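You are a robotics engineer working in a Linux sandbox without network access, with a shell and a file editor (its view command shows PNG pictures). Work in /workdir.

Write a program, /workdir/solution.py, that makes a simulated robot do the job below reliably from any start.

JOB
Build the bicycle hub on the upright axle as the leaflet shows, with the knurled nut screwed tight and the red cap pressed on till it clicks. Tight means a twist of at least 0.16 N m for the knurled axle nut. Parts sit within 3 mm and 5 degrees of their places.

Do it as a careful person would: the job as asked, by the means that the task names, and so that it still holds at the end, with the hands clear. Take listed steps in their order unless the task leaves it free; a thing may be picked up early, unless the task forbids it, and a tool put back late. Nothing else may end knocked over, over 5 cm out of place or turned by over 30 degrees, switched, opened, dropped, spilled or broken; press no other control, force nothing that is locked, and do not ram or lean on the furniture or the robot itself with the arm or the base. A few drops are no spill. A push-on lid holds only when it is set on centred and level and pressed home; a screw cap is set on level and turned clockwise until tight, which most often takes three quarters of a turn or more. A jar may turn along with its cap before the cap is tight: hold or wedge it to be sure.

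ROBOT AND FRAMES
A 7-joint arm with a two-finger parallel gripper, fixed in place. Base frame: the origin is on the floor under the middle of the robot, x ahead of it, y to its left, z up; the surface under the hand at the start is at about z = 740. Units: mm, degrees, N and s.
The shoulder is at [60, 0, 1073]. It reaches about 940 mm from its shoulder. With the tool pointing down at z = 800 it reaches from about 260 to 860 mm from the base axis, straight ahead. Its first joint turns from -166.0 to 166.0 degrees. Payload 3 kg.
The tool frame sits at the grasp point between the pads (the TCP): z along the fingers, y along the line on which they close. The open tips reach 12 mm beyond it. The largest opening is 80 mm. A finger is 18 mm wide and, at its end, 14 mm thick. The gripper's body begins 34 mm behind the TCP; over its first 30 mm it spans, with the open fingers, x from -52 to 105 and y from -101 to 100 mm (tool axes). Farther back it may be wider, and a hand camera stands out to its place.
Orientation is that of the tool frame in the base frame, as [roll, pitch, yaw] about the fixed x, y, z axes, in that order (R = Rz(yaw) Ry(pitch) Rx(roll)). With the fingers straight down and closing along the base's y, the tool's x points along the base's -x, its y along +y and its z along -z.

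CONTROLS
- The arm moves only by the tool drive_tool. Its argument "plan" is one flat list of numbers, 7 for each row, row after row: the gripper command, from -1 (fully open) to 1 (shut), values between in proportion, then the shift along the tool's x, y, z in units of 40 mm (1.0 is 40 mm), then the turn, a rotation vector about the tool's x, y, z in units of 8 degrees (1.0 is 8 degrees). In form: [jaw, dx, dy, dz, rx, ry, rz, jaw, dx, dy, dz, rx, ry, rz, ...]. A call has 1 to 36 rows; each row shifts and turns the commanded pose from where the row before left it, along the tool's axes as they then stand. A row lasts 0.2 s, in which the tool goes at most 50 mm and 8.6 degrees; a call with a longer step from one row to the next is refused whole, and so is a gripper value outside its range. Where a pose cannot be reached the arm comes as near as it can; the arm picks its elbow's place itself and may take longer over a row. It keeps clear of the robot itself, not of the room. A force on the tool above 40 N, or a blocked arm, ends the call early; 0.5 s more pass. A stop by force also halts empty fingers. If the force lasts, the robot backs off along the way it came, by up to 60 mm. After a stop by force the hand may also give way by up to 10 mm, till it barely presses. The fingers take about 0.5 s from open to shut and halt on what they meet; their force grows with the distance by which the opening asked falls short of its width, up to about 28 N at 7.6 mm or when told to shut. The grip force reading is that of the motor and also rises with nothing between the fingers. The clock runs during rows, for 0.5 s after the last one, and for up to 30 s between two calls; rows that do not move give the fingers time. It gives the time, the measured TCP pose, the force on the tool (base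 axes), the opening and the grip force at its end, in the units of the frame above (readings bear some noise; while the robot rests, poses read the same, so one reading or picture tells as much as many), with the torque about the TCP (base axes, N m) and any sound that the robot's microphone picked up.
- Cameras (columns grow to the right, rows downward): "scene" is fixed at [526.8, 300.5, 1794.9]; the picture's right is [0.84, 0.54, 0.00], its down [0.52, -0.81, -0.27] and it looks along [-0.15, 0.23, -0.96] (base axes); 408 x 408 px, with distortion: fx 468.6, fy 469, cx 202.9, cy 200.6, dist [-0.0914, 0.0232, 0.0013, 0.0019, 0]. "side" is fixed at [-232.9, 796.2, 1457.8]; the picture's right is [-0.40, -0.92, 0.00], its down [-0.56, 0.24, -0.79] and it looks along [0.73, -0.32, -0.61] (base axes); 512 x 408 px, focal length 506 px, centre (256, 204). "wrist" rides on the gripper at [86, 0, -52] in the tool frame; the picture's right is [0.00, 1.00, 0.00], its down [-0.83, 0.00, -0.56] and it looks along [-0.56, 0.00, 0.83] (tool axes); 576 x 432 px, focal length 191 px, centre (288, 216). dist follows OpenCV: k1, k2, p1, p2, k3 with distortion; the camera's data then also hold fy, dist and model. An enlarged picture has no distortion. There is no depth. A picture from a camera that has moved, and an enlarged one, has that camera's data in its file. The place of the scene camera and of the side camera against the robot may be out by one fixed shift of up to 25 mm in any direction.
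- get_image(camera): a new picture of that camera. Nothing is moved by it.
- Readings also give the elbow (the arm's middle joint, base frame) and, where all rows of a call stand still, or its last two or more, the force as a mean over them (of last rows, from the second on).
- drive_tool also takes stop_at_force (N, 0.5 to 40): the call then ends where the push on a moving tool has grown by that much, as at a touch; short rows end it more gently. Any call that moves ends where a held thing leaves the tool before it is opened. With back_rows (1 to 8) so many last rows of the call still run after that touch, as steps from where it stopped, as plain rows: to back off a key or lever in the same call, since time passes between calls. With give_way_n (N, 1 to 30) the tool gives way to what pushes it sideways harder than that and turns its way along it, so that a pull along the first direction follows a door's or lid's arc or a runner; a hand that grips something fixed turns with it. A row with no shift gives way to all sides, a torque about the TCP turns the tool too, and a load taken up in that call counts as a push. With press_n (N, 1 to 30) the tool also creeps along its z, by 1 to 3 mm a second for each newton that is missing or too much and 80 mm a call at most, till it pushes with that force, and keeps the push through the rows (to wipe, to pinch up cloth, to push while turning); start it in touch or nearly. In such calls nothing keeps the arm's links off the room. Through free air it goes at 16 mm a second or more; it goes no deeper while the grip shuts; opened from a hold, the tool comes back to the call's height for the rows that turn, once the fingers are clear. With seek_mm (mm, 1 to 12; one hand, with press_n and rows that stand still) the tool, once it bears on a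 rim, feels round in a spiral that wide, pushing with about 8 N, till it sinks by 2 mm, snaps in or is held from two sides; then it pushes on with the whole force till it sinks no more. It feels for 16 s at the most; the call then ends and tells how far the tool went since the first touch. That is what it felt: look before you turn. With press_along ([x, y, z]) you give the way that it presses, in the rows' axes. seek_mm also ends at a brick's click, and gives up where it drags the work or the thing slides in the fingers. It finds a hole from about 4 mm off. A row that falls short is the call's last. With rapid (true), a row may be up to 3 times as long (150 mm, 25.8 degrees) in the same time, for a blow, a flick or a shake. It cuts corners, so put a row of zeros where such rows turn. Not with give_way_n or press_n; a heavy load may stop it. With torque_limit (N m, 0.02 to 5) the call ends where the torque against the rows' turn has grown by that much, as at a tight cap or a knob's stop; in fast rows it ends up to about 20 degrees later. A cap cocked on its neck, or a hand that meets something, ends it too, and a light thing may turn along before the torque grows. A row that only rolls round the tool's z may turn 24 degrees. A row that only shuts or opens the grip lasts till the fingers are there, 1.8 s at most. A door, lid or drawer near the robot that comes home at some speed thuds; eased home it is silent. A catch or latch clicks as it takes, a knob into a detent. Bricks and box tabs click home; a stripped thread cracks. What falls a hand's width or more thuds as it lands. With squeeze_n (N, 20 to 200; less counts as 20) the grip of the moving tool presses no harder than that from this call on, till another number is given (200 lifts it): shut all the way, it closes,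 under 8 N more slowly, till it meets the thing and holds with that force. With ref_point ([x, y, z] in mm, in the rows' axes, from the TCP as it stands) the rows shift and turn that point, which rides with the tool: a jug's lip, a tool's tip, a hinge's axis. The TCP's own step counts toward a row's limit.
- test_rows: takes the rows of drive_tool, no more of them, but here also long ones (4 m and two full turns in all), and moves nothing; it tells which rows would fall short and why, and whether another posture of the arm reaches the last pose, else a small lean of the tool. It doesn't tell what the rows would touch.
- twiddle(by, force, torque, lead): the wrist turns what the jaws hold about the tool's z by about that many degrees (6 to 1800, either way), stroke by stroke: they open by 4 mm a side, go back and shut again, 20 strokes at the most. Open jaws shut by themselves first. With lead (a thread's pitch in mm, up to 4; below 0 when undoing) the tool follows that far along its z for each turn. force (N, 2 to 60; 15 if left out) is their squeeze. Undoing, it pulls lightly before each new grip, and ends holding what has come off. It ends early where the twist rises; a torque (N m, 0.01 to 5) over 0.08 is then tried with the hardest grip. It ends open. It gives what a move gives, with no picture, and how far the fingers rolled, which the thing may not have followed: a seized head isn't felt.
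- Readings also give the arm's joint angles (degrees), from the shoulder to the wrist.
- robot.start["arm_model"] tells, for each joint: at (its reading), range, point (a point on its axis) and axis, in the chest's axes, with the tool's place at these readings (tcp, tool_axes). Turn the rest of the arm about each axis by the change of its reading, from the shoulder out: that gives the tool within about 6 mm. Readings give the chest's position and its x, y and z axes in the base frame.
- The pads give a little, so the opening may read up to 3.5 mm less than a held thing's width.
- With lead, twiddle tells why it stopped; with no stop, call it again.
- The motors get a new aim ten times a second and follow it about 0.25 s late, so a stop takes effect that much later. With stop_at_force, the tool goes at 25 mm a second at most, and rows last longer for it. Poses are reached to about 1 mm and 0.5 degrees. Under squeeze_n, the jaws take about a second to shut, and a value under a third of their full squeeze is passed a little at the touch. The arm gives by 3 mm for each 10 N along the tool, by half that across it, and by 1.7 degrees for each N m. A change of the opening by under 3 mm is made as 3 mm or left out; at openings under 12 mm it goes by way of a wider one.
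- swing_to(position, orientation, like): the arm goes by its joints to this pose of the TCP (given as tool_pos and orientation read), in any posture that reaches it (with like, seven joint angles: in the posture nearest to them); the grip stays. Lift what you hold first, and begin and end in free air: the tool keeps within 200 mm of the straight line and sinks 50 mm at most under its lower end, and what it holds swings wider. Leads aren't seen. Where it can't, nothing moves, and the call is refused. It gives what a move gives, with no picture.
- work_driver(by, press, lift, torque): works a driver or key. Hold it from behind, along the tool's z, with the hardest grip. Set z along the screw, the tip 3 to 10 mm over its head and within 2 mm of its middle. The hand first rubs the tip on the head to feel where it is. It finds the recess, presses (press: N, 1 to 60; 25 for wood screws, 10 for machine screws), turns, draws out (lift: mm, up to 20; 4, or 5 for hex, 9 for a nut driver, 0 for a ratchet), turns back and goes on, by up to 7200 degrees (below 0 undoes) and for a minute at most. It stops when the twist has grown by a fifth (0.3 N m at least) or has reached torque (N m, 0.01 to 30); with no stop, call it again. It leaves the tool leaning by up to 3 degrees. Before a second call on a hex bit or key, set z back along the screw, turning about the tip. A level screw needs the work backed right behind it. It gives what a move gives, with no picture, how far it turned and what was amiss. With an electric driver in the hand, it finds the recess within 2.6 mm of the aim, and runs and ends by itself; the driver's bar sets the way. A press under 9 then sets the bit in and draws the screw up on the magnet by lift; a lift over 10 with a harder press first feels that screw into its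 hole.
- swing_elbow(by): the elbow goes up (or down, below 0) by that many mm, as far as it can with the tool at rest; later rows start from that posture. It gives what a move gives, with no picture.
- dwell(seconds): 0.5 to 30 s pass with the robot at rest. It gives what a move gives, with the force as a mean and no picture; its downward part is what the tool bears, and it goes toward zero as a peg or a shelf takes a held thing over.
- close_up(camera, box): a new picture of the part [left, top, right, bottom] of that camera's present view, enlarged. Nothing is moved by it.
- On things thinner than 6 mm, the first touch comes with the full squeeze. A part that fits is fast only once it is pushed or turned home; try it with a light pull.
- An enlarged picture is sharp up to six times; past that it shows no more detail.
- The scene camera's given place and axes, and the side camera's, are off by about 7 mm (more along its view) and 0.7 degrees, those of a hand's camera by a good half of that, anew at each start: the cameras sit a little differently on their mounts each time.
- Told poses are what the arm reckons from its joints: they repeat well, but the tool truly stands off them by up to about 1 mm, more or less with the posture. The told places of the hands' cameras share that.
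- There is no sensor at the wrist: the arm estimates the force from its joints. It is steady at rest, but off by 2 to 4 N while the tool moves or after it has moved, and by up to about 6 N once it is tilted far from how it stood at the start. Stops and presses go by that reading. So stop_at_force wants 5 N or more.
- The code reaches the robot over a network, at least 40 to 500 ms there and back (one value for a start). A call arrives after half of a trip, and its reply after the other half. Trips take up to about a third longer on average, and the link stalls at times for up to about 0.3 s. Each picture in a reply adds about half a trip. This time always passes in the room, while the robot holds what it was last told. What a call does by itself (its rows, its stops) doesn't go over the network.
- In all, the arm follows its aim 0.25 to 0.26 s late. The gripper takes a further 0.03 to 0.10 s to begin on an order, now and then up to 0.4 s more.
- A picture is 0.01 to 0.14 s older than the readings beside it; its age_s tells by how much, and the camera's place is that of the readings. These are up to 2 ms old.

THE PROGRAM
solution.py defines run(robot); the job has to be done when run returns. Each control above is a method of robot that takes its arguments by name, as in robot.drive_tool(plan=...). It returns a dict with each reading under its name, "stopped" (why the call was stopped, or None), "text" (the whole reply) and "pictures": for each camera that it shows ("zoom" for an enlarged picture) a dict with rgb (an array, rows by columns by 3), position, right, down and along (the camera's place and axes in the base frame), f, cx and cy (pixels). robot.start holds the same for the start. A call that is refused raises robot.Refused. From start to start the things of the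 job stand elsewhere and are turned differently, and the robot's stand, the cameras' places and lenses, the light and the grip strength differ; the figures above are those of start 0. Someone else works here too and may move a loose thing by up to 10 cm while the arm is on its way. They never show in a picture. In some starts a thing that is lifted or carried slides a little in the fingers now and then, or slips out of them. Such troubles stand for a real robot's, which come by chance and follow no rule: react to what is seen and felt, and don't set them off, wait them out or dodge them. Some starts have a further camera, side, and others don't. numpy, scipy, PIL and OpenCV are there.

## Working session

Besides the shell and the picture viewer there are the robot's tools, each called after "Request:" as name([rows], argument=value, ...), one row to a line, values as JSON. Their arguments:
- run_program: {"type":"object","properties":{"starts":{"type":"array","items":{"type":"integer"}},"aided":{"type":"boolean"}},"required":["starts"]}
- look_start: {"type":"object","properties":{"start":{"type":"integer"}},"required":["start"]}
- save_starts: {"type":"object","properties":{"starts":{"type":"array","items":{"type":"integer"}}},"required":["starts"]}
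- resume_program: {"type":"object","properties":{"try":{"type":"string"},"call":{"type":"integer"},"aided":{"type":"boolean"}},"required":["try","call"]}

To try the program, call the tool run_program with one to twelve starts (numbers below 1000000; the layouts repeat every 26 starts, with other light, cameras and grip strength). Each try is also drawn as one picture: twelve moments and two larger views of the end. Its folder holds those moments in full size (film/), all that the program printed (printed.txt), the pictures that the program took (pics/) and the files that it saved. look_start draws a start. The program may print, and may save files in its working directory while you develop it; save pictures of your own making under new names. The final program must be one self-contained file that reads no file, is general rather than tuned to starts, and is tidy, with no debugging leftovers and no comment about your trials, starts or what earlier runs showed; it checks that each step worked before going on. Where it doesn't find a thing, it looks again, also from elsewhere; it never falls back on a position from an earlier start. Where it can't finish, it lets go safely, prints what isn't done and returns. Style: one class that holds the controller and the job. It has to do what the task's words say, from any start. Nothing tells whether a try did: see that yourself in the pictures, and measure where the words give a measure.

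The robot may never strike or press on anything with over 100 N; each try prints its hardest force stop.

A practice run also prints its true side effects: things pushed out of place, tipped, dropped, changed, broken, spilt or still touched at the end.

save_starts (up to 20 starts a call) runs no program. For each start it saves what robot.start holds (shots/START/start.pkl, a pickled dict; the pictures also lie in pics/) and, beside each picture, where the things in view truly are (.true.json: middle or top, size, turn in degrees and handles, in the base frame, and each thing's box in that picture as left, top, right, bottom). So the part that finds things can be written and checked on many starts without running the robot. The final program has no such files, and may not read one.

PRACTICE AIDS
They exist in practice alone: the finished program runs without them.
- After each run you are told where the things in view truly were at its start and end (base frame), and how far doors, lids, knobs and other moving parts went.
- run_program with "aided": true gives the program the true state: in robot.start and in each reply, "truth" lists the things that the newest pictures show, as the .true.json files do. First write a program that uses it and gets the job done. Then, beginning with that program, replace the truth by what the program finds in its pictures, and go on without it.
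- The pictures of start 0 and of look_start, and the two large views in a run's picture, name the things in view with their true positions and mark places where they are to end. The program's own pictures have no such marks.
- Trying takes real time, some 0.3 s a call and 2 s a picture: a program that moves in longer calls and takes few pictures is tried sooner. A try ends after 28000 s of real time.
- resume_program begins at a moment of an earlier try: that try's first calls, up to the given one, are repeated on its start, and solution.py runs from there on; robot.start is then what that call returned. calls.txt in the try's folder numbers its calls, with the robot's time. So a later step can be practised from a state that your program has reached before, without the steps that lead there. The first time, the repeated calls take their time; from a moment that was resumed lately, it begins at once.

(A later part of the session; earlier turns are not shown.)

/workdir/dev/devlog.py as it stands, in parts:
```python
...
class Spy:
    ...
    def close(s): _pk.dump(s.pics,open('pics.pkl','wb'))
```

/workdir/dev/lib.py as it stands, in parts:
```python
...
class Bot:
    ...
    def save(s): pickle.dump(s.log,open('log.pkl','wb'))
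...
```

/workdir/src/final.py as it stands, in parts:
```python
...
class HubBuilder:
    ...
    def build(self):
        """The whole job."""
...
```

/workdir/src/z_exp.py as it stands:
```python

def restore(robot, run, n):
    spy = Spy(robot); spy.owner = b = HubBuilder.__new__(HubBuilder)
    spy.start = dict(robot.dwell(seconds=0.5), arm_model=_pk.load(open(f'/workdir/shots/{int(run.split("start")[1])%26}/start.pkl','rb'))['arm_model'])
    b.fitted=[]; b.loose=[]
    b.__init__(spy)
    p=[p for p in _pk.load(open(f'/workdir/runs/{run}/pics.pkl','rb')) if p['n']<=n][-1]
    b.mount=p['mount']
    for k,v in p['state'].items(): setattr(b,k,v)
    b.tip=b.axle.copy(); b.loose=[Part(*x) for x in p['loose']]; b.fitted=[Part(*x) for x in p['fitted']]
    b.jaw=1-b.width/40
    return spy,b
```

Request:
run_program(starts=[104,131,158,185,212,239,266,293,320,347,374,401])

```text
start 104: the program ran to its end; ended at 665 s after 319 calls; force stops 0; side effects: none; picture: runs/032_start104/film.png
truly, at the start (base frame, mm): axle spacer middle [353.0, 704.0, 746.0], turned 56.0 degrees; sealed bearing middle [581.0, 537.0, 744.0], turned 19.0 degrees; hub shell middle [240.0, 681.0, 776.0], turned 52.0 degrees; sealed bearing middle [782.0, 487.0, 744.0], turned 139.0 degrees; axle spacer middle [499.0, 387.0, 746.0], turned -140.0 degrees; knurled axle nut middle [357.0, 578.0, 746.0], turned -21.0 degrees; axle end cap middle [566.0, 315.0, 747.0], turned -123.0 degrees
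truly, at the end (base frame, mm): axle spacer middle [453.0, 495.0, 869.0], turned 40.0 degrees; sealed bearing middle [452.0, 495.0, 792.0], turned 24.0 degrees; hub shell middle [452.0, 495.0, 825.0], turned 28.0 degrees; sealed bearing middle [453.0, 495.0, 858.0], turned 113.0 degrees; axle spacer middle [453.0, 495.0, 781.0], turned -107.0 degrees; knurled axle nut middle [453.0, 495.0, 882.0], turned -29.0 degrees; axle end cap middle [453.0, 495.0, 900.0], turned -103.0 degrees; leaflet middle [617.0, 748.0, 873.0], turned -56.0 degrees
The hub is built.

start 131: the program ran to its end; ended at 791 s after 331 calls; force stops 0; side effects: none; picture: runs/032_start131/film.png
truly, at the start (base frame, mm): axle spacer middle [473.0, 162.0, 746.0], turned -6.0 degrees; sealed bearing middle [676.0, 76.0, 744.0], turned -44.0 degrees; hub shell middle [597.0, 375.0, 776.0], turned -23.0 degrees; sealed bearing middle [383.0, -117.0, 744.0], turned -2.0 degrees; axle spacer middle [627.0, -35.0, 746.0], turned -148.0 degrees; knurled axle nut middle [552.0, 188.0, 746.0], turned 153.0 degrees; axle end cap middle [538.0, -24.0, 747.0], turned -144.0 degrees
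truly, at the end (base frame, mm): axle spacer middle [570.0, 80.0, 781.0], turned -16.0 degrees; sealed bearing middle [570.0, 80.0, 792.0], turned -37.0 degrees; hub shell middle [570.0, 80.0, 825.0], turned -48.0 degrees; sealed bearing middle [570.0, 80.0, 858.0], turned 28.0 degrees; axle spacer middle [570.0, 80.0, 868.0], turned -128.0 degrees; knurled axle nut middle [570.0, 80.0, 882.0], turned 144.0 degrees; axle end cap middle [570.0, 80.0, 900.0], turned -133.0 degrees
The hub is built.

start 158: the program ran to its end; ended at 657 s after 292 calls; force stops 0; side effects: none; picture: runs/032_start158/film.png
truly, at the start (base frame, mm): axle spacer middle [445.0, 677.0, 746.0], turned -35.0 degrees; sealed bearing middle [476.0, 432.0, 744.0], turned 68.0 degrees; hub shell middle [356.0, 709.0, 776.0], turned -72.0 degrees; sealed bearing middle [509.0, 370.0, 744.0], turned -1.0 degrees; axle spacer middle [577.0, 569.0, 746.0], turned 15.0 degrees; knurled axle nut middle [558.0, 392.0, 746.0], turned -139.0 degrees; axle end cap middle [596.0, 487.0, 747.0], turned 71.0 degrees
truly, at the end (base frame, mm): axle spacer middle [488.0, 530.0, 869.0], turned -43.0 degrees; sealed bearing middle [488.0, 530.0, 792.0], turned 80.0 degrees; hub shell middle [488.0, 531.0, 825.0], turned -93.0 degrees; sealed bearing middle [488.0, 531.0, 858.0], turned 11.0 degrees; axle spacer middle [488.0, 531.0, 781.0], turned 19.0 degrees; knurled axle nut middle [488.0, 530.0, 882.0], turned -128.0 degrees; axle end cap middle [488.0, 530.0, 900.0], turned 79.0 degrees; leaflet middle [678.0, 738.0, 873.0], turned -51.0 degrees
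The hub is built.

start 185: the program ran to its end; ended at 737 s after 294 calls; force stops 0; side effects: none; picture: runs/032_start185/film.png
truly, at the start (base frame, mm): axle spacer middle [638.0, 381.0, 746.0], turned -177.0 degrees; sealed bearing middle [395.0, 593.0, 744.0], turned 162.0 degrees; hub shell middle [600.0, 511.0, 776.0], turned 143.0 degrees; sealed bearing middle [451.0, 341.0, 744.0], turned -15.0 degrees; axle spacer middle [768.0, 357.0, 746.0], turned -41.0 degrees; knurled axle nut middle [409.0, 479.0, 746.0], turned 97.0 degrees; axle end cap middle [509.0, 607.0, 747.0], turned 71.0 degrees
truly, at the end (base frame, mm): axle spacer middle [524.0, 495.0, 781.0], turned -160.0 degrees; sealed bearing middle [523.0, 495.0, 792.0], turned 140.0 degrees; hub shell middle [524.0, 495.0, 825.0], turned 144.0 degrees; sealed bearing middle [523.0, 495.0, 858.0], turned -10.0 degrees; axle spacer middle [524.0, 495.0, 869.0], turned -20.0 degrees; knurled axle nut middle [523.0, 495.0, 882.0], turned 93.0 degrees; axle end cap middle [523.0, 495.0, 900.0], turned 64.0 degrees; leaflet middle [701.0, 661.0, 873.0], turned -44.0 degrees
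The hub is built.

start 212: the program ran to its end; ended at 689 s after 317 calls; force stops 0; side effects: none; picture: runs/032_start212/film.png
truly, at the start (base frame, mm): axle spacer middle [554.0, 383.0, 746.0], turned 87.0 degrees; sealed bearing middle [491.0, 526.0, 744.0], turned 125.0 degrees; hub shell middle [695.0, 383.0, 776.0], turned 9.0 degrees; sealed bearing middle [855.0, 216.0, 744.0], turned 53.0 degrees; axle spacer middle [603.0, 201.0, 746.0], turned -166.0 degrees; knurled axle nut middle [778.0, 187.0, 746.0], turned -104.0 degrees; axle end cap middle [765.0, 359.0, 747.0], turned -55.0 degrees
truly, at the end (base frame, mm): axle spacer middle [665.0, 283.0, 868.0], turned 74.0 degrees; sealed bearing middle [665.0, 283.0, 792.0], turned 99.0 degrees; hub shell middle [665.0, 283.0, 825.0], turned 5.0 degrees; sealed bearing middle [665.0, 283.0, 858.0], turned 5.0 degrees; axle spacer middle [664.0, 283.0, 781.0], turned -161.0 degrees; knurled axle nut middle [665.0, 283.0, 882.0], turned -96.0 degrees; axle end cap middle [665.0, 283.0, 900.0], turned -57.0 degrees; leaflet middle [795.0, 539.0, 873.0], turned -44.0 degrees
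The hub is built.

start 239: the program ran to its end; ended at 674 s after 346 calls; force stops 0; side effects: none; picture: runs/032_start239/film.png
truly, at the start (base frame, mm): axle spacer middle [669.0, 100.0, 746.0], turned 14.0 degrees; sealed bearing middle [620.0, 177.0, 744.0], turned 177.0 degrees; hub shell middle [454.0, 15.0, 776.0], turned 61.0 degrees; sealed bearing middle [631.0, -229.0, 744.0], turned 46.0 degrees; axle spacer middle [702.0, -129.0, 746.0], turned -55.0 degrees; knurled axle nut middle [670.0, 50.0, 746.0], turned 29.0 degrees; axle end cap middle [558.0, -63.0, 747.0], turned -10.0 degrees
truly, at the end (base frame, mm): axle spacer middle [620.0, -70.0, 781.0], turned 1.0 degrees; sealed bearing middle [620.0, -70.0, 858.0], turned 151.0 degrees; hub shell middle [620.0, -70.0, 825.0], turned 54.0 degrees; sealed bearing middle [620.0, -70.0, 792.0], turned 55.0 degrees; axle spacer middle [620.0, -70.0, 869.0], turned -20.0 degrees; knurled axle nut middle [620.0, -70.0, 882.0], turned 16.0 degrees; axle end cap middle [620.0, -70.0, 900.0], turned -18.0 degrees; leaflet middle [839.0, -195.0, 873.0], turned -93.0 degrees
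The spacer was not taken; trying again.
The spacer was not taken; trying again.
The hub is built.

start 266: the program ran to its end; ended at 754 s after 351 calls; force stops 0; side effects: none; picture: runs/032_start266/film.png
truly, at the start (base frame, mm): axle spacer middle [495.0, -536.0, 746.0], turned -51.0 degrees; sealed bearing middle [678.0, -264.0, 744.0], turned -121.0 degrees; hub shell middle [630.0, -384.0, 776.0], turned 153.0 degrees; sealed bearing middle [552.0, -503.0, 744.0], turned 161.0 degrees; axle spacer middle [441.0, -558.0, 746.0], turned -24.0 degrees; knurled axle nut middle [324.0, -669.0, 746.0], turned 4.0 degrees; axle end cap middle [304.0, -349.0, 747.0], turned -169.0 degrees
truly, at the end (base frame, mm): axle spacer middle [460.0, -417.0, 869.0], turned -46.0 degrees; sealed bearing middle [460.0, -418.0, 858.0], turned -144.0 degrees; hub shell middle [460.0, -417.0, 825.0], turned 136.0 degrees; sealed bearing middle [459.0, -417.0, 792.0], turned 165.0 degrees; axle spacer middle [460.0, -417.0, 781.0], turned -12.0 degrees; knurled axle nut middle [460.0, -417.0, 882.0], turned 70.0 degrees; axle end cap middle [460.0, -417.0, 900.0], turned -160.0 degrees
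The spacer was not taken; trying again.
A part slipped out of the fingers.
The nut is not home yet.
The hub is built.

start 293: the program ran to its end; ended at 786 s after 391 calls; force stops 0; side effects: none; picture: runs/032_start293/film.png
truly, at the start (base frame, mm): axle spacer middle [878.0, 56.0, 746.0], turned -119.0 degrees; sealed bearing middle [796.0, 189.0, 744.0], turned 71.0 degrees; hub shell middle [642.0, 250.0, 776.0], turned 129.0 degrees; sealed bearing middle [645.0, 9.0, 744.0], turned -153.0 degrees; axle spacer middle [761.0, -43.0, 746.0], turned 84.0 degrees; knurled axle nut middle [914.0, -106.0, 746.0], turned -163.0 degrees; axle end cap middle [778.0, -90.0, 747.0], turned 167.0 degrees
truly, at the end (base frame, mm): axle spacer middle [770.0, 79.0, 868.0], turned -84.0 degrees; sealed bearing middle [770.0, 80.0, 792.0], turned 62.0 degrees; hub shell middle [770.0, 80.0, 825.0], turned 112.0 degrees; sealed bearing middle [770.0, 79.0, 858.0], turned -141.0 degrees; axle spacer middle [770.0, 80.0, 781.0], turned 96.0 degrees; knurled axle nut middle [770.0, 80.0, 882.0], turned -136.0 degrees; axle end cap middle [770.0, 80.0, 900.0], turned -179.0 degrees
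A part slipped out of the fingers.
The bearing is not home yet.
A part slipped out of the fingers.
The nut is not home yet.
The hub is built.

start 320: the program ran to its end; ended at 694 s after 320 calls; force stops 0; side effects: none; picture: runs/032_start320/film.png
truly, at the start (base frame, mm): axle spacer middle [603.0, 531.0, 746.0], turned 144.0 degrees; sealed bearing middle [692.0, 531.0, 744.0], turned -86.0 degrees; hub shell middle [613.0, 280.0, 776.0], turned 121.0 degrees; sealed bearing middle [692.0, 134.0, 744.0], turned 59.0 degrees; axle spacer middle [652.0, 387.0, 746.0], turned -108.0 degrees; knurled axle nut middle [476.0, 397.0, 746.0], turned -102.0 degrees; axle end cap middle [491.0, 208.0, 747.0], turned 64.0 degrees
truly, at the end (base frame, mm): axle spacer middle [570.0, 430.0, 868.0], turned 140.0 degrees; sealed bearing middle [570.0, 430.0, 792.0], turned -118.0 degrees; hub shell middle [570.0, 430.0, 825.0], turned 134.0 degrees; sealed bearing middle [570.0, 430.0, 858.0], turned 87.0 degrees; axle spacer middle [570.0, 430.0, 781.0], turned -102.0 degrees; knurled axle nut middle [570.0, 430.0, 882.0], turned -106.0 degrees; axle end cap middle [570.0, 430.0, 900.0], turned 78.0 degrees; leaflet middle [828.0, 426.0, 873.0], turned -89.0 degrees
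The hub is built.

start 347: the program ran to its end; ended at 696 s after 307 calls; force stops 0; side effects: none; picture: runs/032_start347/film.png
truly, at the start (base frame, mm): axle spacer middle [721.0, 136.0, 746.0], turned 41.0 degrees; sealed bearing middle [584.0, 260.0, 744.0], turned -43.0 degrees; hub shell middle [743.0, 216.0, 776.0], turned -169.0 degrees; sealed bearing middle [725.0, -66.0, 744.0], turned 71.0 degrees; axle spacer middle [767.0, 59.0, 746.0], turned -109.0 degrees; knurled axle nut middle [596.0, 363.0, 746.0], turned 31.0 degrees; axle end cap middle [523.0, 203.0, 747.0], turned -37.0 degrees
truly, at the end (base frame, mm): axle spacer middle [620.0, 129.0, 869.0], turned 51.0 degrees; sealed bearing middle [620.0, 130.0, 792.0], turned -49.0 degrees; hub shell middle [620.0, 130.0, 825.0], turned -169.0 degrees; sealed bearing middle [620.0, 130.0, 858.0], turned 95.0 degrees; axle spacer middle [620.0, 130.0, 781.0], turned -97.0 degrees; knurled axle nut middle [620.0, 130.0, 882.0], turned 10.0 degrees; axle end cap middle [620.0, 130.0, 900.0], turned -50.0 degrees; leaflet middle [897.0, 26.0, 873.0], turned -91.0 degrees
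The spacer was not taken; trying again.
The hub is built.

start 374: the program ran to its end; ended at 698 s after 343 calls; force stops 0; side effects: none; picture: runs/032_start374/film.png
truly, at the start (base frame, mm): axle spacer middle [478.0, 300.0, 746.0], turned -37.0 degrees; sealed bearing middle [422.0, 262.0, 744.0], turned 79.0 degrees; hub shell middle [656.0, 520.0, 776.0], turned -21.0 degrees; sealed bearing middle [679.0, 88.0, 744.0], turned -155.0 degrees; axle spacer middle [523.0, 51.0, 746.0], turned -137.0 degrees; knurled axle nut middle [602.0, 120.0, 746.0], turned -81.0 degrees; axle end cap middle [675.0, 221.0, 747.0], turned -54.0 degrees
truly, at the end (base frame, mm): axle spacer middle [570.0, 230.0, 781.0], turned -51.0 degrees; sealed bearing middle [570.0, 230.0, 792.0], turned 69.0 degrees; hub shell middle [570.0, 230.0, 825.0], turned -38.0 degrees; sealed bearing middle [571.0, 230.0, 858.0], turned -139.0 degrees; axle spacer middle [570.0, 229.0, 868.0], turned -119.0 degrees; knurled axle nut middle [570.0, 230.0, 882.0], turned -68.0 degrees; axle end cap middle [570.0, 230.0, 900.0], turned -50.0 degrees; leaflet middle [864.0, 290.0, 873.0], turned -88.0 degrees
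The hub is built.

start 401: the program ran to its end; ended at 753 s after 334 calls; force stops 0; side effects: none; picture: runs/032_start401/film.png
truly, at the start (base frame, mm): axle spacer middle [525.0, 314.0, 746.0], turned -58.0 degrees; sealed bearing middle [357.0, 422.0, 744.0], turned -65.0 degrees; hub shell middle [331.0, 702.0, 776.0], turned -61.0 degrees; sealed bearing middle [548.0, 449.0, 744.0], turned 99.0 degrees; axle spacer middle [345.0, 483.0, 746.0], turned 29.0 degrees; knurled axle nut middle [537.0, 571.0, 746.0], turned 26.0 degrees; axle end cap middle [624.0, 451.0, 747.0], turned 62.0 degrees
truly, at the end (base frame, mm): axle spacer middle [452.0, 495.0, 868.0], turned -41.0 degrees; sealed bearing middle [453.0, 495.0, 858.0], turned -69.0 degrees; hub shell middle [452.0, 495.0, 825.0], turned -78.0 degrees; sealed bearing middle [452.0, 495.0, 792.0], turned 112.0 degrees; axle spacer middle [452.0, 495.0, 781.0], turned 19.0 degrees; knurled axle nut middle [452.0, 495.0, 882.0], turned 25.0 degrees; axle end cap middle [452.0, 495.0, 900.0], turned 76.0 degrees; leaflet middle [638.0, 720.0, 873.0], turned -39.0 degrees
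The hub is built.
```

Request:
run_program(starts=[1312,2613,3914,5215,6516,7817,9118,10419,11720,13021,14322,15623])

```text
start 1312: the program ran to its end; ended at 694 s after 314 calls; force stops 0; side effects: none; picture: runs/033_start1312/film.png
truly, at the start (base frame, mm): axle spacer middle [573.0, 389.0, 746.0], turned 96.0 degrees; sealed bearing middle [320.0, 506.0, 744.0], turned 0.0 degrees; hub shell middle [374.0, 571.0, 776.0], turned -146.0 degrees; sealed bearing middle [812.0, 446.0, 744.0], turned 175.0 degrees; axle spacer middle [358.0, 635.0, 746.0], turned -139.0 degrees; knurled axle nut middle [376.0, 381.0, 746.0], turned 39.0 degrees; axle end cap middle [637.0, 479.0, 747.0], turned 74.0 degrees
truly, at the end (base frame, mm): axle spacer middle [453.0, 495.0, 781.0], turned 111.0 degrees; sealed bearing middle [452.0, 495.0, 792.0], turned -9.0 degrees; hub shell middle [452.0, 495.0, 825.0], turned -156.0 degrees; sealed bearing middle [453.0, 495.0, 858.0], turned -163.0 degrees; axle spacer middle [453.0, 495.0, 869.0], turned -153.0 degrees; knurled axle nut middle [453.0, 495.0, 882.0], turned 42.0 degrees; axle end cap middle [453.0, 495.0, 900.0], turned 86.0 degrees; leaflet middle [635.0, 732.0, 873.0], turned -56.0 degrees
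The hub is built.

start 2613: the program ran to its end; ended at 729 s after 290 calls; force stops 0; side effects: none; picture: runs/033_start2613/film.png
truly, at the start (base frame, mm): axle spacer middle [571.0, 181.0, 746.0], turned 48.0 degrees; sealed bearing middle [714.0, 286.0, 744.0], turned 123.0 degrees; hub shell middle [382.0, 223.0, 776.0], turned -14.0 degrees; sealed bearing middle [728.0, -101.0, 744.0], turned -121.0 degrees; axle spacer middle [466.0, 72.0, 746.0], turned 106.0 degrees; knurled axle nut middle [524.0, -76.0, 746.0], turned -148.0 degrees; axle end cap middle [612.0, -159.0, 747.0], turned -153.0 degrees
truly, at the end (base frame, mm): axle spacer middle [570.0, 80.0, 781.0], turned 39.0 degrees; sealed bearing middle [570.0, 80.0, 858.0], turned 108.0 degrees; hub shell middle [570.0, 80.0, 825.0], turned -41.0 degrees; sealed bearing middle [570.0, 80.0, 792.0], turned -111.0 degrees; axle spacer middle [570.0, 80.0, 869.0], turned 105.0 degrees; knurled axle nut middle [570.0, 80.0, 882.0], turned -132.0 degrees; axle end cap middle [570.0, 80.0, 900.0], turned -126.0 degrees
The hub is built.

start 3914: the program ran to its end; ended at 846 s after 373 calls; force stops 0; side effects: none; picture: runs/033_start3914/film.png
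truly, at the start (base frame, mm): axle spacer middle [397.0, 652.0, 746.0], turned 70.0 degrees; sealed bearing middle [614.0, 556.0, 744.0], turned 63.0 degrees; hub shell middle [528.0, 650.0, 776.0], turned 43.0 degrees; sealed bearing middle [536.0, 341.0, 744.0], turned -163.0 degrees; axle spacer middle [688.0, 481.0, 746.0], turned 45.0 degrees; knurled axle nut middle [577.0, 595.0, 746.0], turned 154.0 degrees; axle end cap middle [430.0, 455.0, 747.0], turned 85.0 degrees
truly, at the end (base frame, mm): axle spacer middle [523.0, 495.0, 868.0], turned 54.0 degrees; sealed bearing middle [524.0, 495.0, 792.0], turned 63.0 degrees; hub shell middle [523.0, 495.0, 825.0], turned 14.0 degrees; sealed bearing middle [523.0, 495.0, 858.0], turned -151.0 degrees; axle spacer middle [523.0, 495.0, 781.0], turned 73.0 degrees; knurled axle nut middle [523.0, 495.0, 882.0], turned 140.0 degrees; axle end cap middle [523.0, 495.0, 900.0], turned 81.0 degrees
A part slipped out of the fingers.
The bearing is not home yet.
A part slipped out of the fingers.
The shell is not home yet.
The shell was not found where it had been seen; trying again.
The hub is built.

start 5215: the program ran to its end; ended at 614 s after 302 calls; force stops 0; side effects: none; picture: runs/033_start5215/film.png
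truly, at the start (base frame, mm): axle spacer middle [539.0, -463.0, 746.0], turned -65.0 degrees; sealed bearing middle [375.0, -588.0, 744.0], turned 39.0 degrees; hub shell middle [526.0, -363.0, 776.0], turned 154.0 degrees; sealed bearing middle [327.0, -668.0, 744.0], turned 69.0 degrees; axle spacer middle [355.0, -368.0, 746.0], turned 173.0 degrees; knurled axle nut middle [284.0, -558.0, 746.0], turned 131.0 degrees; axle end cap middle [351.0, -537.0, 747.0], turned 165.0 degrees
truly, at the end (base frame, mm): axle spacer middle [425.0, -453.0, 781.0], turned -73.0 degrees; sealed bearing middle [424.0, -452.0, 792.0], turned 43.0 degrees; hub shell middle [424.0, -453.0, 825.0], turned 138.0 degrees; sealed bearing middle [425.0, -453.0, 858.0], turned 87.0 degrees; axle spacer middle [425.0, -453.0, 869.0], turned 179.0 degrees; knurled axle nut middle [424.0, -453.0, 882.0], turned 148.0 degrees; axle end cap middle [424.0, -453.0, 900.0], turned 176.0 degrees; leaflet middle [614.0, -618.0, 873.0], turned -134.0 degrees
The spacer was not taken; trying again.
The hub is built.

start 6516: the program ran to its end; ended at 745 s after 343 calls; force stops 0; side effects: none; picture: runs/033_start6516/film.png
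truly, at the start (base frame, mm): axle spacer middle [672.0, 147.0, 746.0], turned 31.0 degrees; sealed bearing middle [595.0, -21.0, 744.0], turned -124.0 degrees; hub shell middle [656.0, -164.0, 776.0], turned 142.0 degrees; sealed bearing middle [779.0, -241.0, 744.0], turned -42.0 degrees; axle spacer middle [657.0, -246.0, 746.0], turned 96.0 degrees; knurled axle nut middle [846.0, -64.0, 746.0], turned 69.0 degrees; axle end cap middle [795.0, -78.0, 747.0], turned 112.0 degrees
truly, at the end (base frame, mm): axle spacer middle [720.0, -20.0, 781.0], turned 31.0 degrees; sealed bearing middle [720.0, -20.0, 792.0], turned -135.0 degrees; hub shell middle [720.0, -20.0, 825.0], turned 156.0 degrees; sealed bearing middle [720.0, -20.0, 858.0], turned -26.0 degrees; axle spacer middle [720.0, -20.0, 868.0], turned 117.0 degrees; knurled axle nut middle [720.0, -20.0, 882.0], turned 74.0 degrees; axle end cap middle [720.0, -20.0, 900.0], turned 155.0 degrees; leaflet middle [990.0, -18.0, 873.0], turned -92.0 degrees
A part slipped out of the fingers.
The nut is not home yet.
The hub is built.

start 7817: the program ran to its end; ended at 696 s after 377 calls; force stops 0; side effects: none; picture: runs/033_start7817/film.png
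truly, at the start (base frame, mm): axle spacer middle [393.0, 550.0, 746.0], turned -171.0 degrees; sealed bearing middle [468.0, 559.0, 744.0], turned -77.0 degrees; hub shell middle [343.0, 605.0, 776.0], turned 130.0 degrees; sealed bearing middle [429.0, 326.0, 744.0], turned -73.0 degrees; axle spacer middle [530.0, 260.0, 746.0], turned -8.0 degrees; knurled axle nut middle [489.0, 311.0, 746.0], turned 49.0 degrees; axle end cap middle [735.0, 298.0, 747.0], turned -102.0 degrees
truly, at the end (base frame, mm): axle spacer middle [523.0, 425.0, 868.0], turned 173.0 degrees; sealed bearing middle [523.0, 425.0, 858.0], turned -81.0 degrees; hub shell middle [523.0, 424.0, 825.0], turned 84.0 degrees; sealed bearing middle [523.0, 424.0, 792.0], turned -78.0 degrees; axle spacer middle [523.0, 424.0, 781.0], turned 5.0 degrees; knurled axle nut middle [523.0, 424.0, 882.0], turned 59.0 degrees; axle end cap middle [523.0, 424.0, 900.0], turned -84.0 degrees; leaflet middle [651.0, 675.0, 873.0], turned -29.0 degrees
A part slipped out of the fingers.
The shell is not home yet.
A part slipped out of the fingers.
The hub is built.

start 9118: the program ran to its end; ended at 768 s after 329 calls; force stops 0; side effects: none; picture: runs/033_start9118/film.png
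truly, at the start (base frame, mm): axle spacer middle [656.0, 32.0, 746.0], turned 93.0 degrees; sealed bearing middle [643.0, 317.0, 744.0], turned 112.0 degrees; hub shell middle [609.0, 222.0, 776.0], turned 41.0 degrees; sealed bearing middle [527.0, -76.0, 744.0], turned -63.0 degrees; axle spacer middle [539.0, -167.0, 746.0], turned 106.0 degrees; knurled axle nut middle [448.0, 19.0, 746.0], turned 122.0 degrees; axle end cap middle [698.0, -166.0, 747.0], turned -45.0 degrees
truly, at the end (base frame, mm): axle spacer middle [570.0, 30.0, 781.0], turned 77.0 degrees; sealed bearing middle [570.0, 30.0, 858.0], turned 94.0 degrees; hub shell middle [570.0, 30.0, 825.0], turned 22.0 degrees; sealed bearing middle [570.0, 30.0, 792.0], turned -54.0 degrees; axle spacer middle [570.0, 30.0, 869.0], turned 128.0 degrees; knurled axle nut middle [570.0, 30.0, 882.0], turned 123.0 degrees; axle end cap middle [570.0, 30.0, 900.0], turned -27.0 degrees
The spacer was not taken; trying again.
A part slipped out of the fingers.
The bearing is not home yet.
The hub is built.

start 10419: the program ran to its end; ended at 916 s after 405 calls; force stops 0; side effects: none; picture: runs/033_start10419/film.png
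truly, at the start (base frame, mm): axle spacer middle [586.0, -133.0, 746.0], turned -83.0 degrees; sealed bearing middle [743.0, 169.0, 744.0], turned 173.0 degrees; hub shell middle [521.0, 292.0, 776.0], turned 36.0 degrees; sealed bearing middle [581.0, -304.0, 744.0], turned 27.0 degrees; axle spacer middle [739.0, 100.0, 746.0], turned -43.0 degrees; knurled axle nut middle [518.0, -194.0, 746.0], turned 40.0 degrees; axle end cap middle [638.0, -80.0, 747.0], turned 17.0 degrees
truly, at the end (base frame, mm): axle spacer middle [620.0, 30.0, 781.0], turned -56.0 degrees; sealed bearing middle [620.0, 30.0, 792.0], turned 154.0 degrees; hub shell middle [621.0, 30.0, 825.0], turned 17.0 degrees; sealed bearing middle [620.0, 30.0, 858.0], turned 64.0 degrees; axle spacer middle [620.0, 30.0, 869.0], turned 16.0 degrees; knurled axle nut middle [620.0, 30.0, 882.0], turned 52.0 degrees; axle end cap middle [620.0, 30.0, 900.0], turned 28.0 degrees; leaflet middle [902.0, 56.0, 873.0], turned -88.0 degrees
A part slipped out of the fingers.
The spacer is not home yet.
The spacer was not found where it had been seen; trying again.
The shell was not found where it had been seen; trying again.
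A part slipped out of the fingers.
The bearing is not home yet.
A part slipped out of the fingers.
The nut is not home yet.
The hub is built.

start 11720: the program ran to its end; ended at 703 s after 315 calls; force stops 0; side effects: none; picture: runs/033_start11720/film.png
truly, at the start (base frame, mm): axle spacer middle [481.0, 513.0, 746.0], turned -152.0 degrees; sealed bearing middle [306.0, 758.0, 744.0], turned -138.0 degrees; hub shell middle [428.0, 679.0, 776.0], turned 158.0 degrees; sealed bearing middle [317.0, 696.0, 744.0], turned -30.0 degrees; axle spacer middle [510.0, 448.0, 746.0], turned 70.0 degrees; knurled axle nut middle [257.0, 664.0, 746.0], turned -111.0 degrees; axle end cap middle [275.0, 561.0, 747.0], turned 150.0 degrees
truly, at the end (base frame, mm): axle spacer middle [382.0, 566.0, 781.0], turned -156.0 degrees; sealed bearing middle [382.0, 566.0, 858.0], turned -104.0 degrees; hub shell middle [381.0, 566.0, 825.0], turned 159.0 degrees; sealed bearing middle [382.0, 566.0, 792.0], turned -30.0 degrees; axle spacer middle [382.0, 566.0, 868.0], turned 87.0 degrees; knurled axle nut middle [382.0, 566.0, 882.0], turned -121.0 degrees; axle end cap middle [382.0, 566.0, 900.0], turned 142.0 degrees
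The hub is built.

start 13021: the program ran to its end; ended at 660 s after 290 calls; force stops 0; side effects: none; picture: runs/033_start13021/film.png
truly, at the start (base frame, mm): axle spacer middle [677.0, 211.0, 746.0], turned 23.0 degrees; sealed bearing middle [662.0, 399.0, 744.0], turned 152.0 degrees; hub shell middle [437.0, 268.0, 776.0], turned 56.0 degrees; sealed bearing middle [704.0, 118.0, 744.0], turned -117.0 degrees; axle spacer middle [653.0, 301.0, 746.0], turned 70.0 degrees; knurled axle nut middle [577.0, 91.0, 746.0], turned 92.0 degrees; axle end cap middle [635.0, 144.0, 747.0], turned -15.0 degrees
truly, at the end (base frame, mm): axle spacer middle [570.0, 230.0, 781.0], turned 30.0 degrees; sealed bearing middle [570.0, 230.0, 858.0], turned 143.0 degrees; hub shell middle [570.0, 230.0, 825.0], turned 41.0 degrees; sealed bearing middle [570.0, 230.0, 792.0], turned -109.0 degrees; axle spacer middle [570.0, 230.0, 869.0], turned 66.0 degrees; knurled axle nut middle [570.0, 230.0, 882.0], turned 106.0 degrees; axle end cap middle [570.0, 230.0, 900.0], turned -5.0 degrees; leaflet middle [866.0, 194.0, 873.0], turned -93.0 degrees
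The hub is built.

start 14322: the program ran to its end; ended at 612 s after 300 calls; force stops 0; side effects: none; picture: runs/033_start14322/film.png
truly, at the start (base frame, mm): axle spacer middle [538.0, 260.0, 746.0], turned 11.0 degrees; sealed bearing middle [625.0, 220.0, 744.0], turned -14.0 degrees; hub shell middle [531.0, 124.0, 776.0], turned -88.0 degrees; sealed bearing middle [590.0, -101.0, 744.0], turned 107.0 degrees; axle spacer middle [641.0, -204.0, 746.0], turned -156.0 degrees; knurled axle nut middle [687.0, 129.0, 746.0], turned 70.0 degrees; axle end cap middle [477.0, -76.0, 747.0], turned 6.0 degrees
truly, at the end (base frame, mm): axle spacer middle [620.0, 30.0, 781.0], turned -14.0 degrees; sealed bearing middle [620.0, 30.0, 858.0], turned -29.0 degrees; hub shell middle [620.0, 30.0, 825.0], turned -100.0 degrees; sealed bearing middle [620.0, 30.0, 792.0], turned 124.0 degrees; axle spacer middle [620.0, 29.0, 869.0], turned -128.0 degrees; knurled axle nut middle [620.0, 30.0, 882.0], turned 63.0 degrees; axle end cap middle [620.0, 30.0, 900.0], turned 20.0 degrees; leaflet middle [908.0, -26.0, 873.0], turned -99.0 degrees
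The spacer was not taken; trying again.
The hub is built.

start 15623: the program ran to its end; ended at 675 s after 320 calls; force stops 0; side effects: none; picture: runs/033_start15623/film.png
truly, at the start (base frame, mm): axle spacer middle [675.0, 392.0, 746.0], turned -87.0 degrees; sealed bearing middle [391.0, 679.0, 744.0], turned -114.0 degrees; hub shell middle [415.0, 547.0, 776.0], turned -111.0 degrees; sealed bearing middle [504.0, 580.0, 744.0], turned -102.0 degrees; axle spacer middle [683.0, 328.0, 746.0], turned 5.0 degrees; knurled axle nut middle [806.0, 424.0, 746.0], turned 47.0 degrees; axle end cap middle [609.0, 320.0, 747.0], turned -12.0 degrees
truly, at the end (base frame, mm): axle spacer middle [559.0, 460.0, 781.0], turned -82.0 degrees; sealed bearing middle [559.0, 460.0, 858.0], turned -136.0 degrees; hub shell middle [558.0, 460.0, 825.0], turned -120.0 degrees; sealed bearing middle [559.0, 459.0, 792.0], turned -112.0 degrees; axle spacer middle [559.0, 460.0, 868.0], turned 6.0 degrees; knurled axle nut middle [559.0, 460.0, 882.0], turned 14.0 degrees; axle end cap middle [559.0, 460.0, 900.0], turned 2.0 degrees
The shell was not found where it had been seen; trying again.
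The hub is built.
```

```bash
cd /workdir && ls runs/033_start3914/pics | tail -4; python - <<'E'
import glob,os
from PIL import Image,ImageDraw
ds=sorted(glob.glob('/workdir/runs/03[23]_*'),key=lambda d:int(d.split('start')[1]))
W,H=200,300; M=Image.new('RGB',(W*8,H*3))
for i,d in enumerate(ds):
    f=sorted(glob.glob(d+'/pics/*.png'),key=lambda f:int(os.path.basename(f).split('_')[0]))[-1]
    im=Image.open(f).convert('RGB'); w,h=im.size
    im=im.crop((w//2-h//3,0,w//2+h//3,h)).resize((W,H)); ImageDraw.Draw(im).text((3,3),d.split('start')[1],fill='yellow')
    M.paste(im,(i%8*W,i//8*H))
M.save('/workdir/dev/ends.png')
E
```

```text
398_zoom.json
398_zoom.png
423_zoom.json
423_zoom.png
```

View /workdir/dev/ends.png

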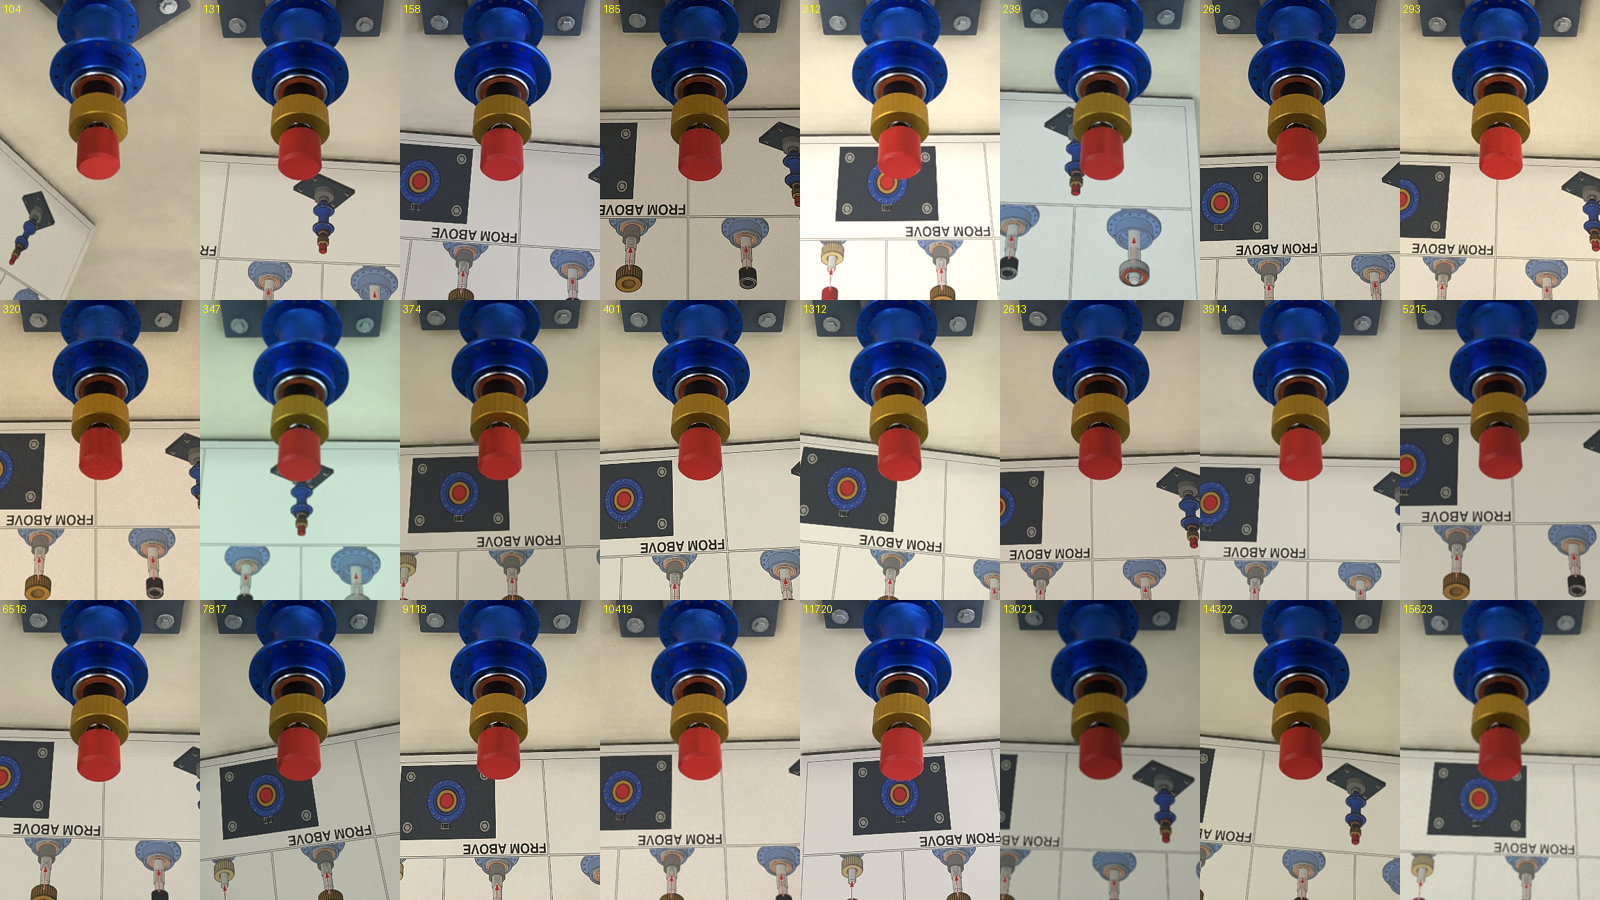

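View /workdir/runs/033_start3914/film.png

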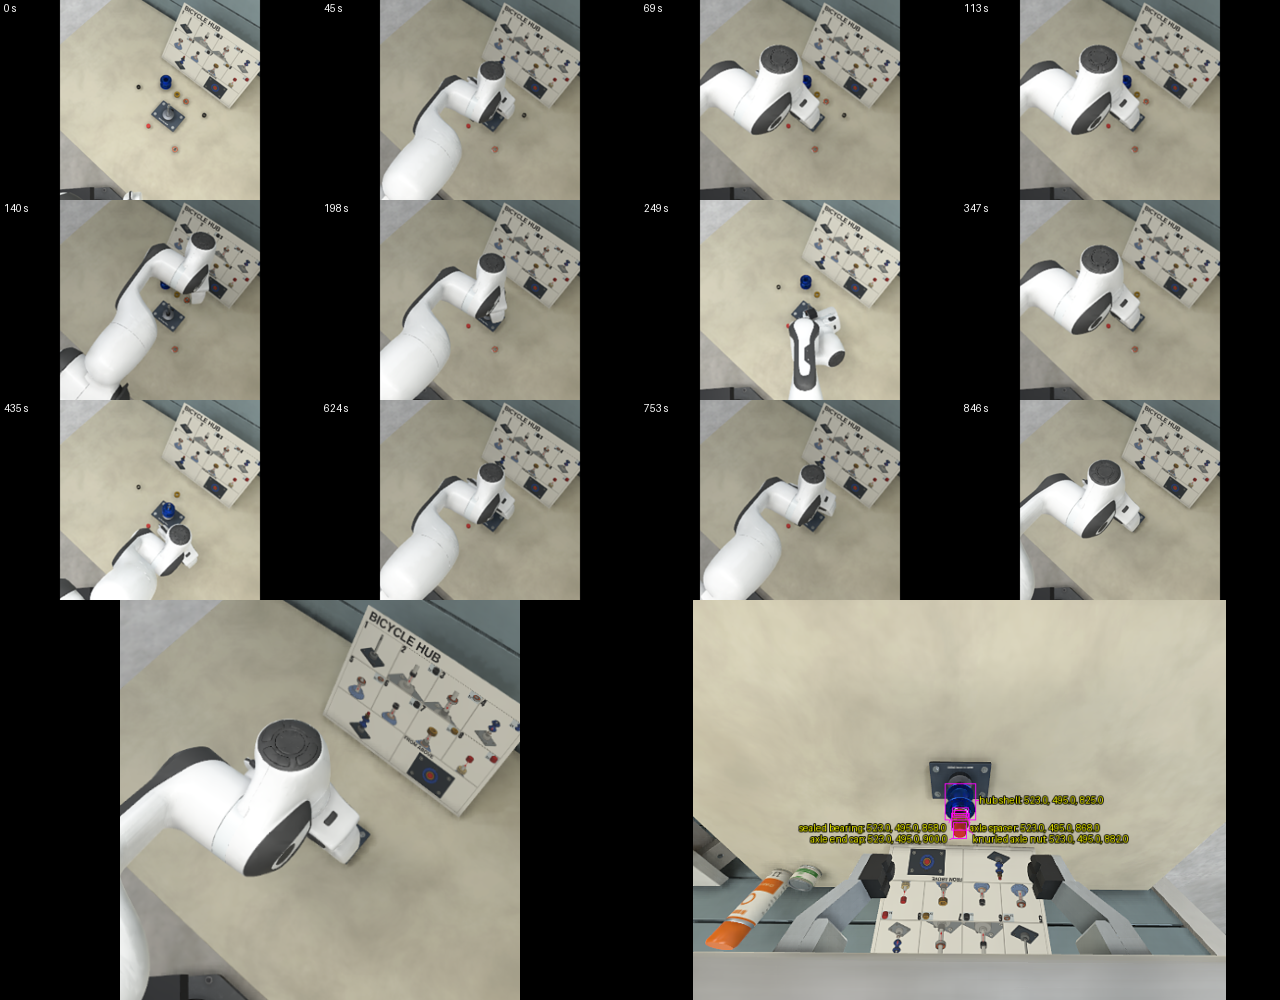

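```bash
cd /workdir && grep -n "survey" runs/030_start53/trace.txt | sed -n '1,9p' | cut -c1-60; cat > /tmp/job.py <<'E'
def run(robot):
    spy,b=restore(robot,'030_start53',60)
    b.fitted=[]
    b.find_axle=b.feel_axle=b.find_leaflet=lambda: None
    def fail(*a): raise RuntimeError('test')
    try:
        b.thread_on=fail
        b.build(); print('held',b.load is not None,b.pos.round(),b.width)
        b.set_down=fail
        b.build(); print('held',b.load is not None,b.pos.round(),b.width)
    finally: spy.close()
E
cat src/final.py dev/devlog.py src/z_exp.py /tmp/job.py > solution.py
```

```text
34:30 go<survey 9  t 62.7 [460.2, 80.1, 1108.7] [-180, 0, 18
35:31 set_jaws<survey 4  t 64.8 [459.9, 80.0, 1108.9] [180, 
36:32 survey close_up 
37:33 survey close_up 
38:34 survey close_up 
39:35 survey close_up 
40:36 survey close_up 
41:37 survey close_up 
48:38 go<survey 8  t 72.0 [459.5, 249.5, 1110.4] [-180, 0, 1
```

Request:
resume_program(try="030_start53", call=33)

```text
start 53: the program ran to its end; ended at 164 s after 62 calls; force stops 0; side effects: none; picture: runs/034_start53/film.png
truly, at the start (base frame, mm): axle spacer middle [473.0, 161.0, 746.0], turned -6.0 degrees; sealed bearing middle [676.0, 76.0, 744.0], turned -44.0 degrees; hub shell middle [597.0, 375.0, 776.0], turned -23.0 degrees; sealed bearing middle [383.0, -118.0, 744.0], turned -2.0 degrees; axle spacer middle [627.0, -35.0, 746.0], turned -148.0 degrees; knurled axle nut middle [552.0, 188.0, 746.0], turned 153.0 degrees; axle end cap middle [538.0, -24.0, 747.0], turned -144.0 degrees
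truly, at the end (base frame, mm): axle spacer middle [571.0, -203.0, 746.0], turned -4.0 degrees; sealed bearing middle [676.0, 76.0, 744.0], turned -44.0 degrees; hub shell middle [597.0, 375.0, 776.0], turned -23.0 degrees; sealed bearing middle [383.0, -118.0, 744.0], turned -2.0 degrees; axle spacer middle [628.0, -37.0, 746.0], turned -148.0 degrees; knurled axle nut middle [552.0, 188.0, 746.0], turned 153.0 degrees; axle end cap middle [538.0, -24.0, 747.0], turned -144.0 degrees
Stopped: test. Not fitted: spacer, bearing, shell, bearing, spacer, nut, cap.
held False [ 469.   79. 1041.] 33.7
Stopped: test. Not fitted: spacer, bearing, shell, bearing, spacer, nut, cap.
held False [ 470.   80. 1040.] 33.7
```

```bash
cd /workdir && cp src/final.py solution.py && cmp solution.py runs/033_start1312/solution.py && echo same
```

```text
same
```

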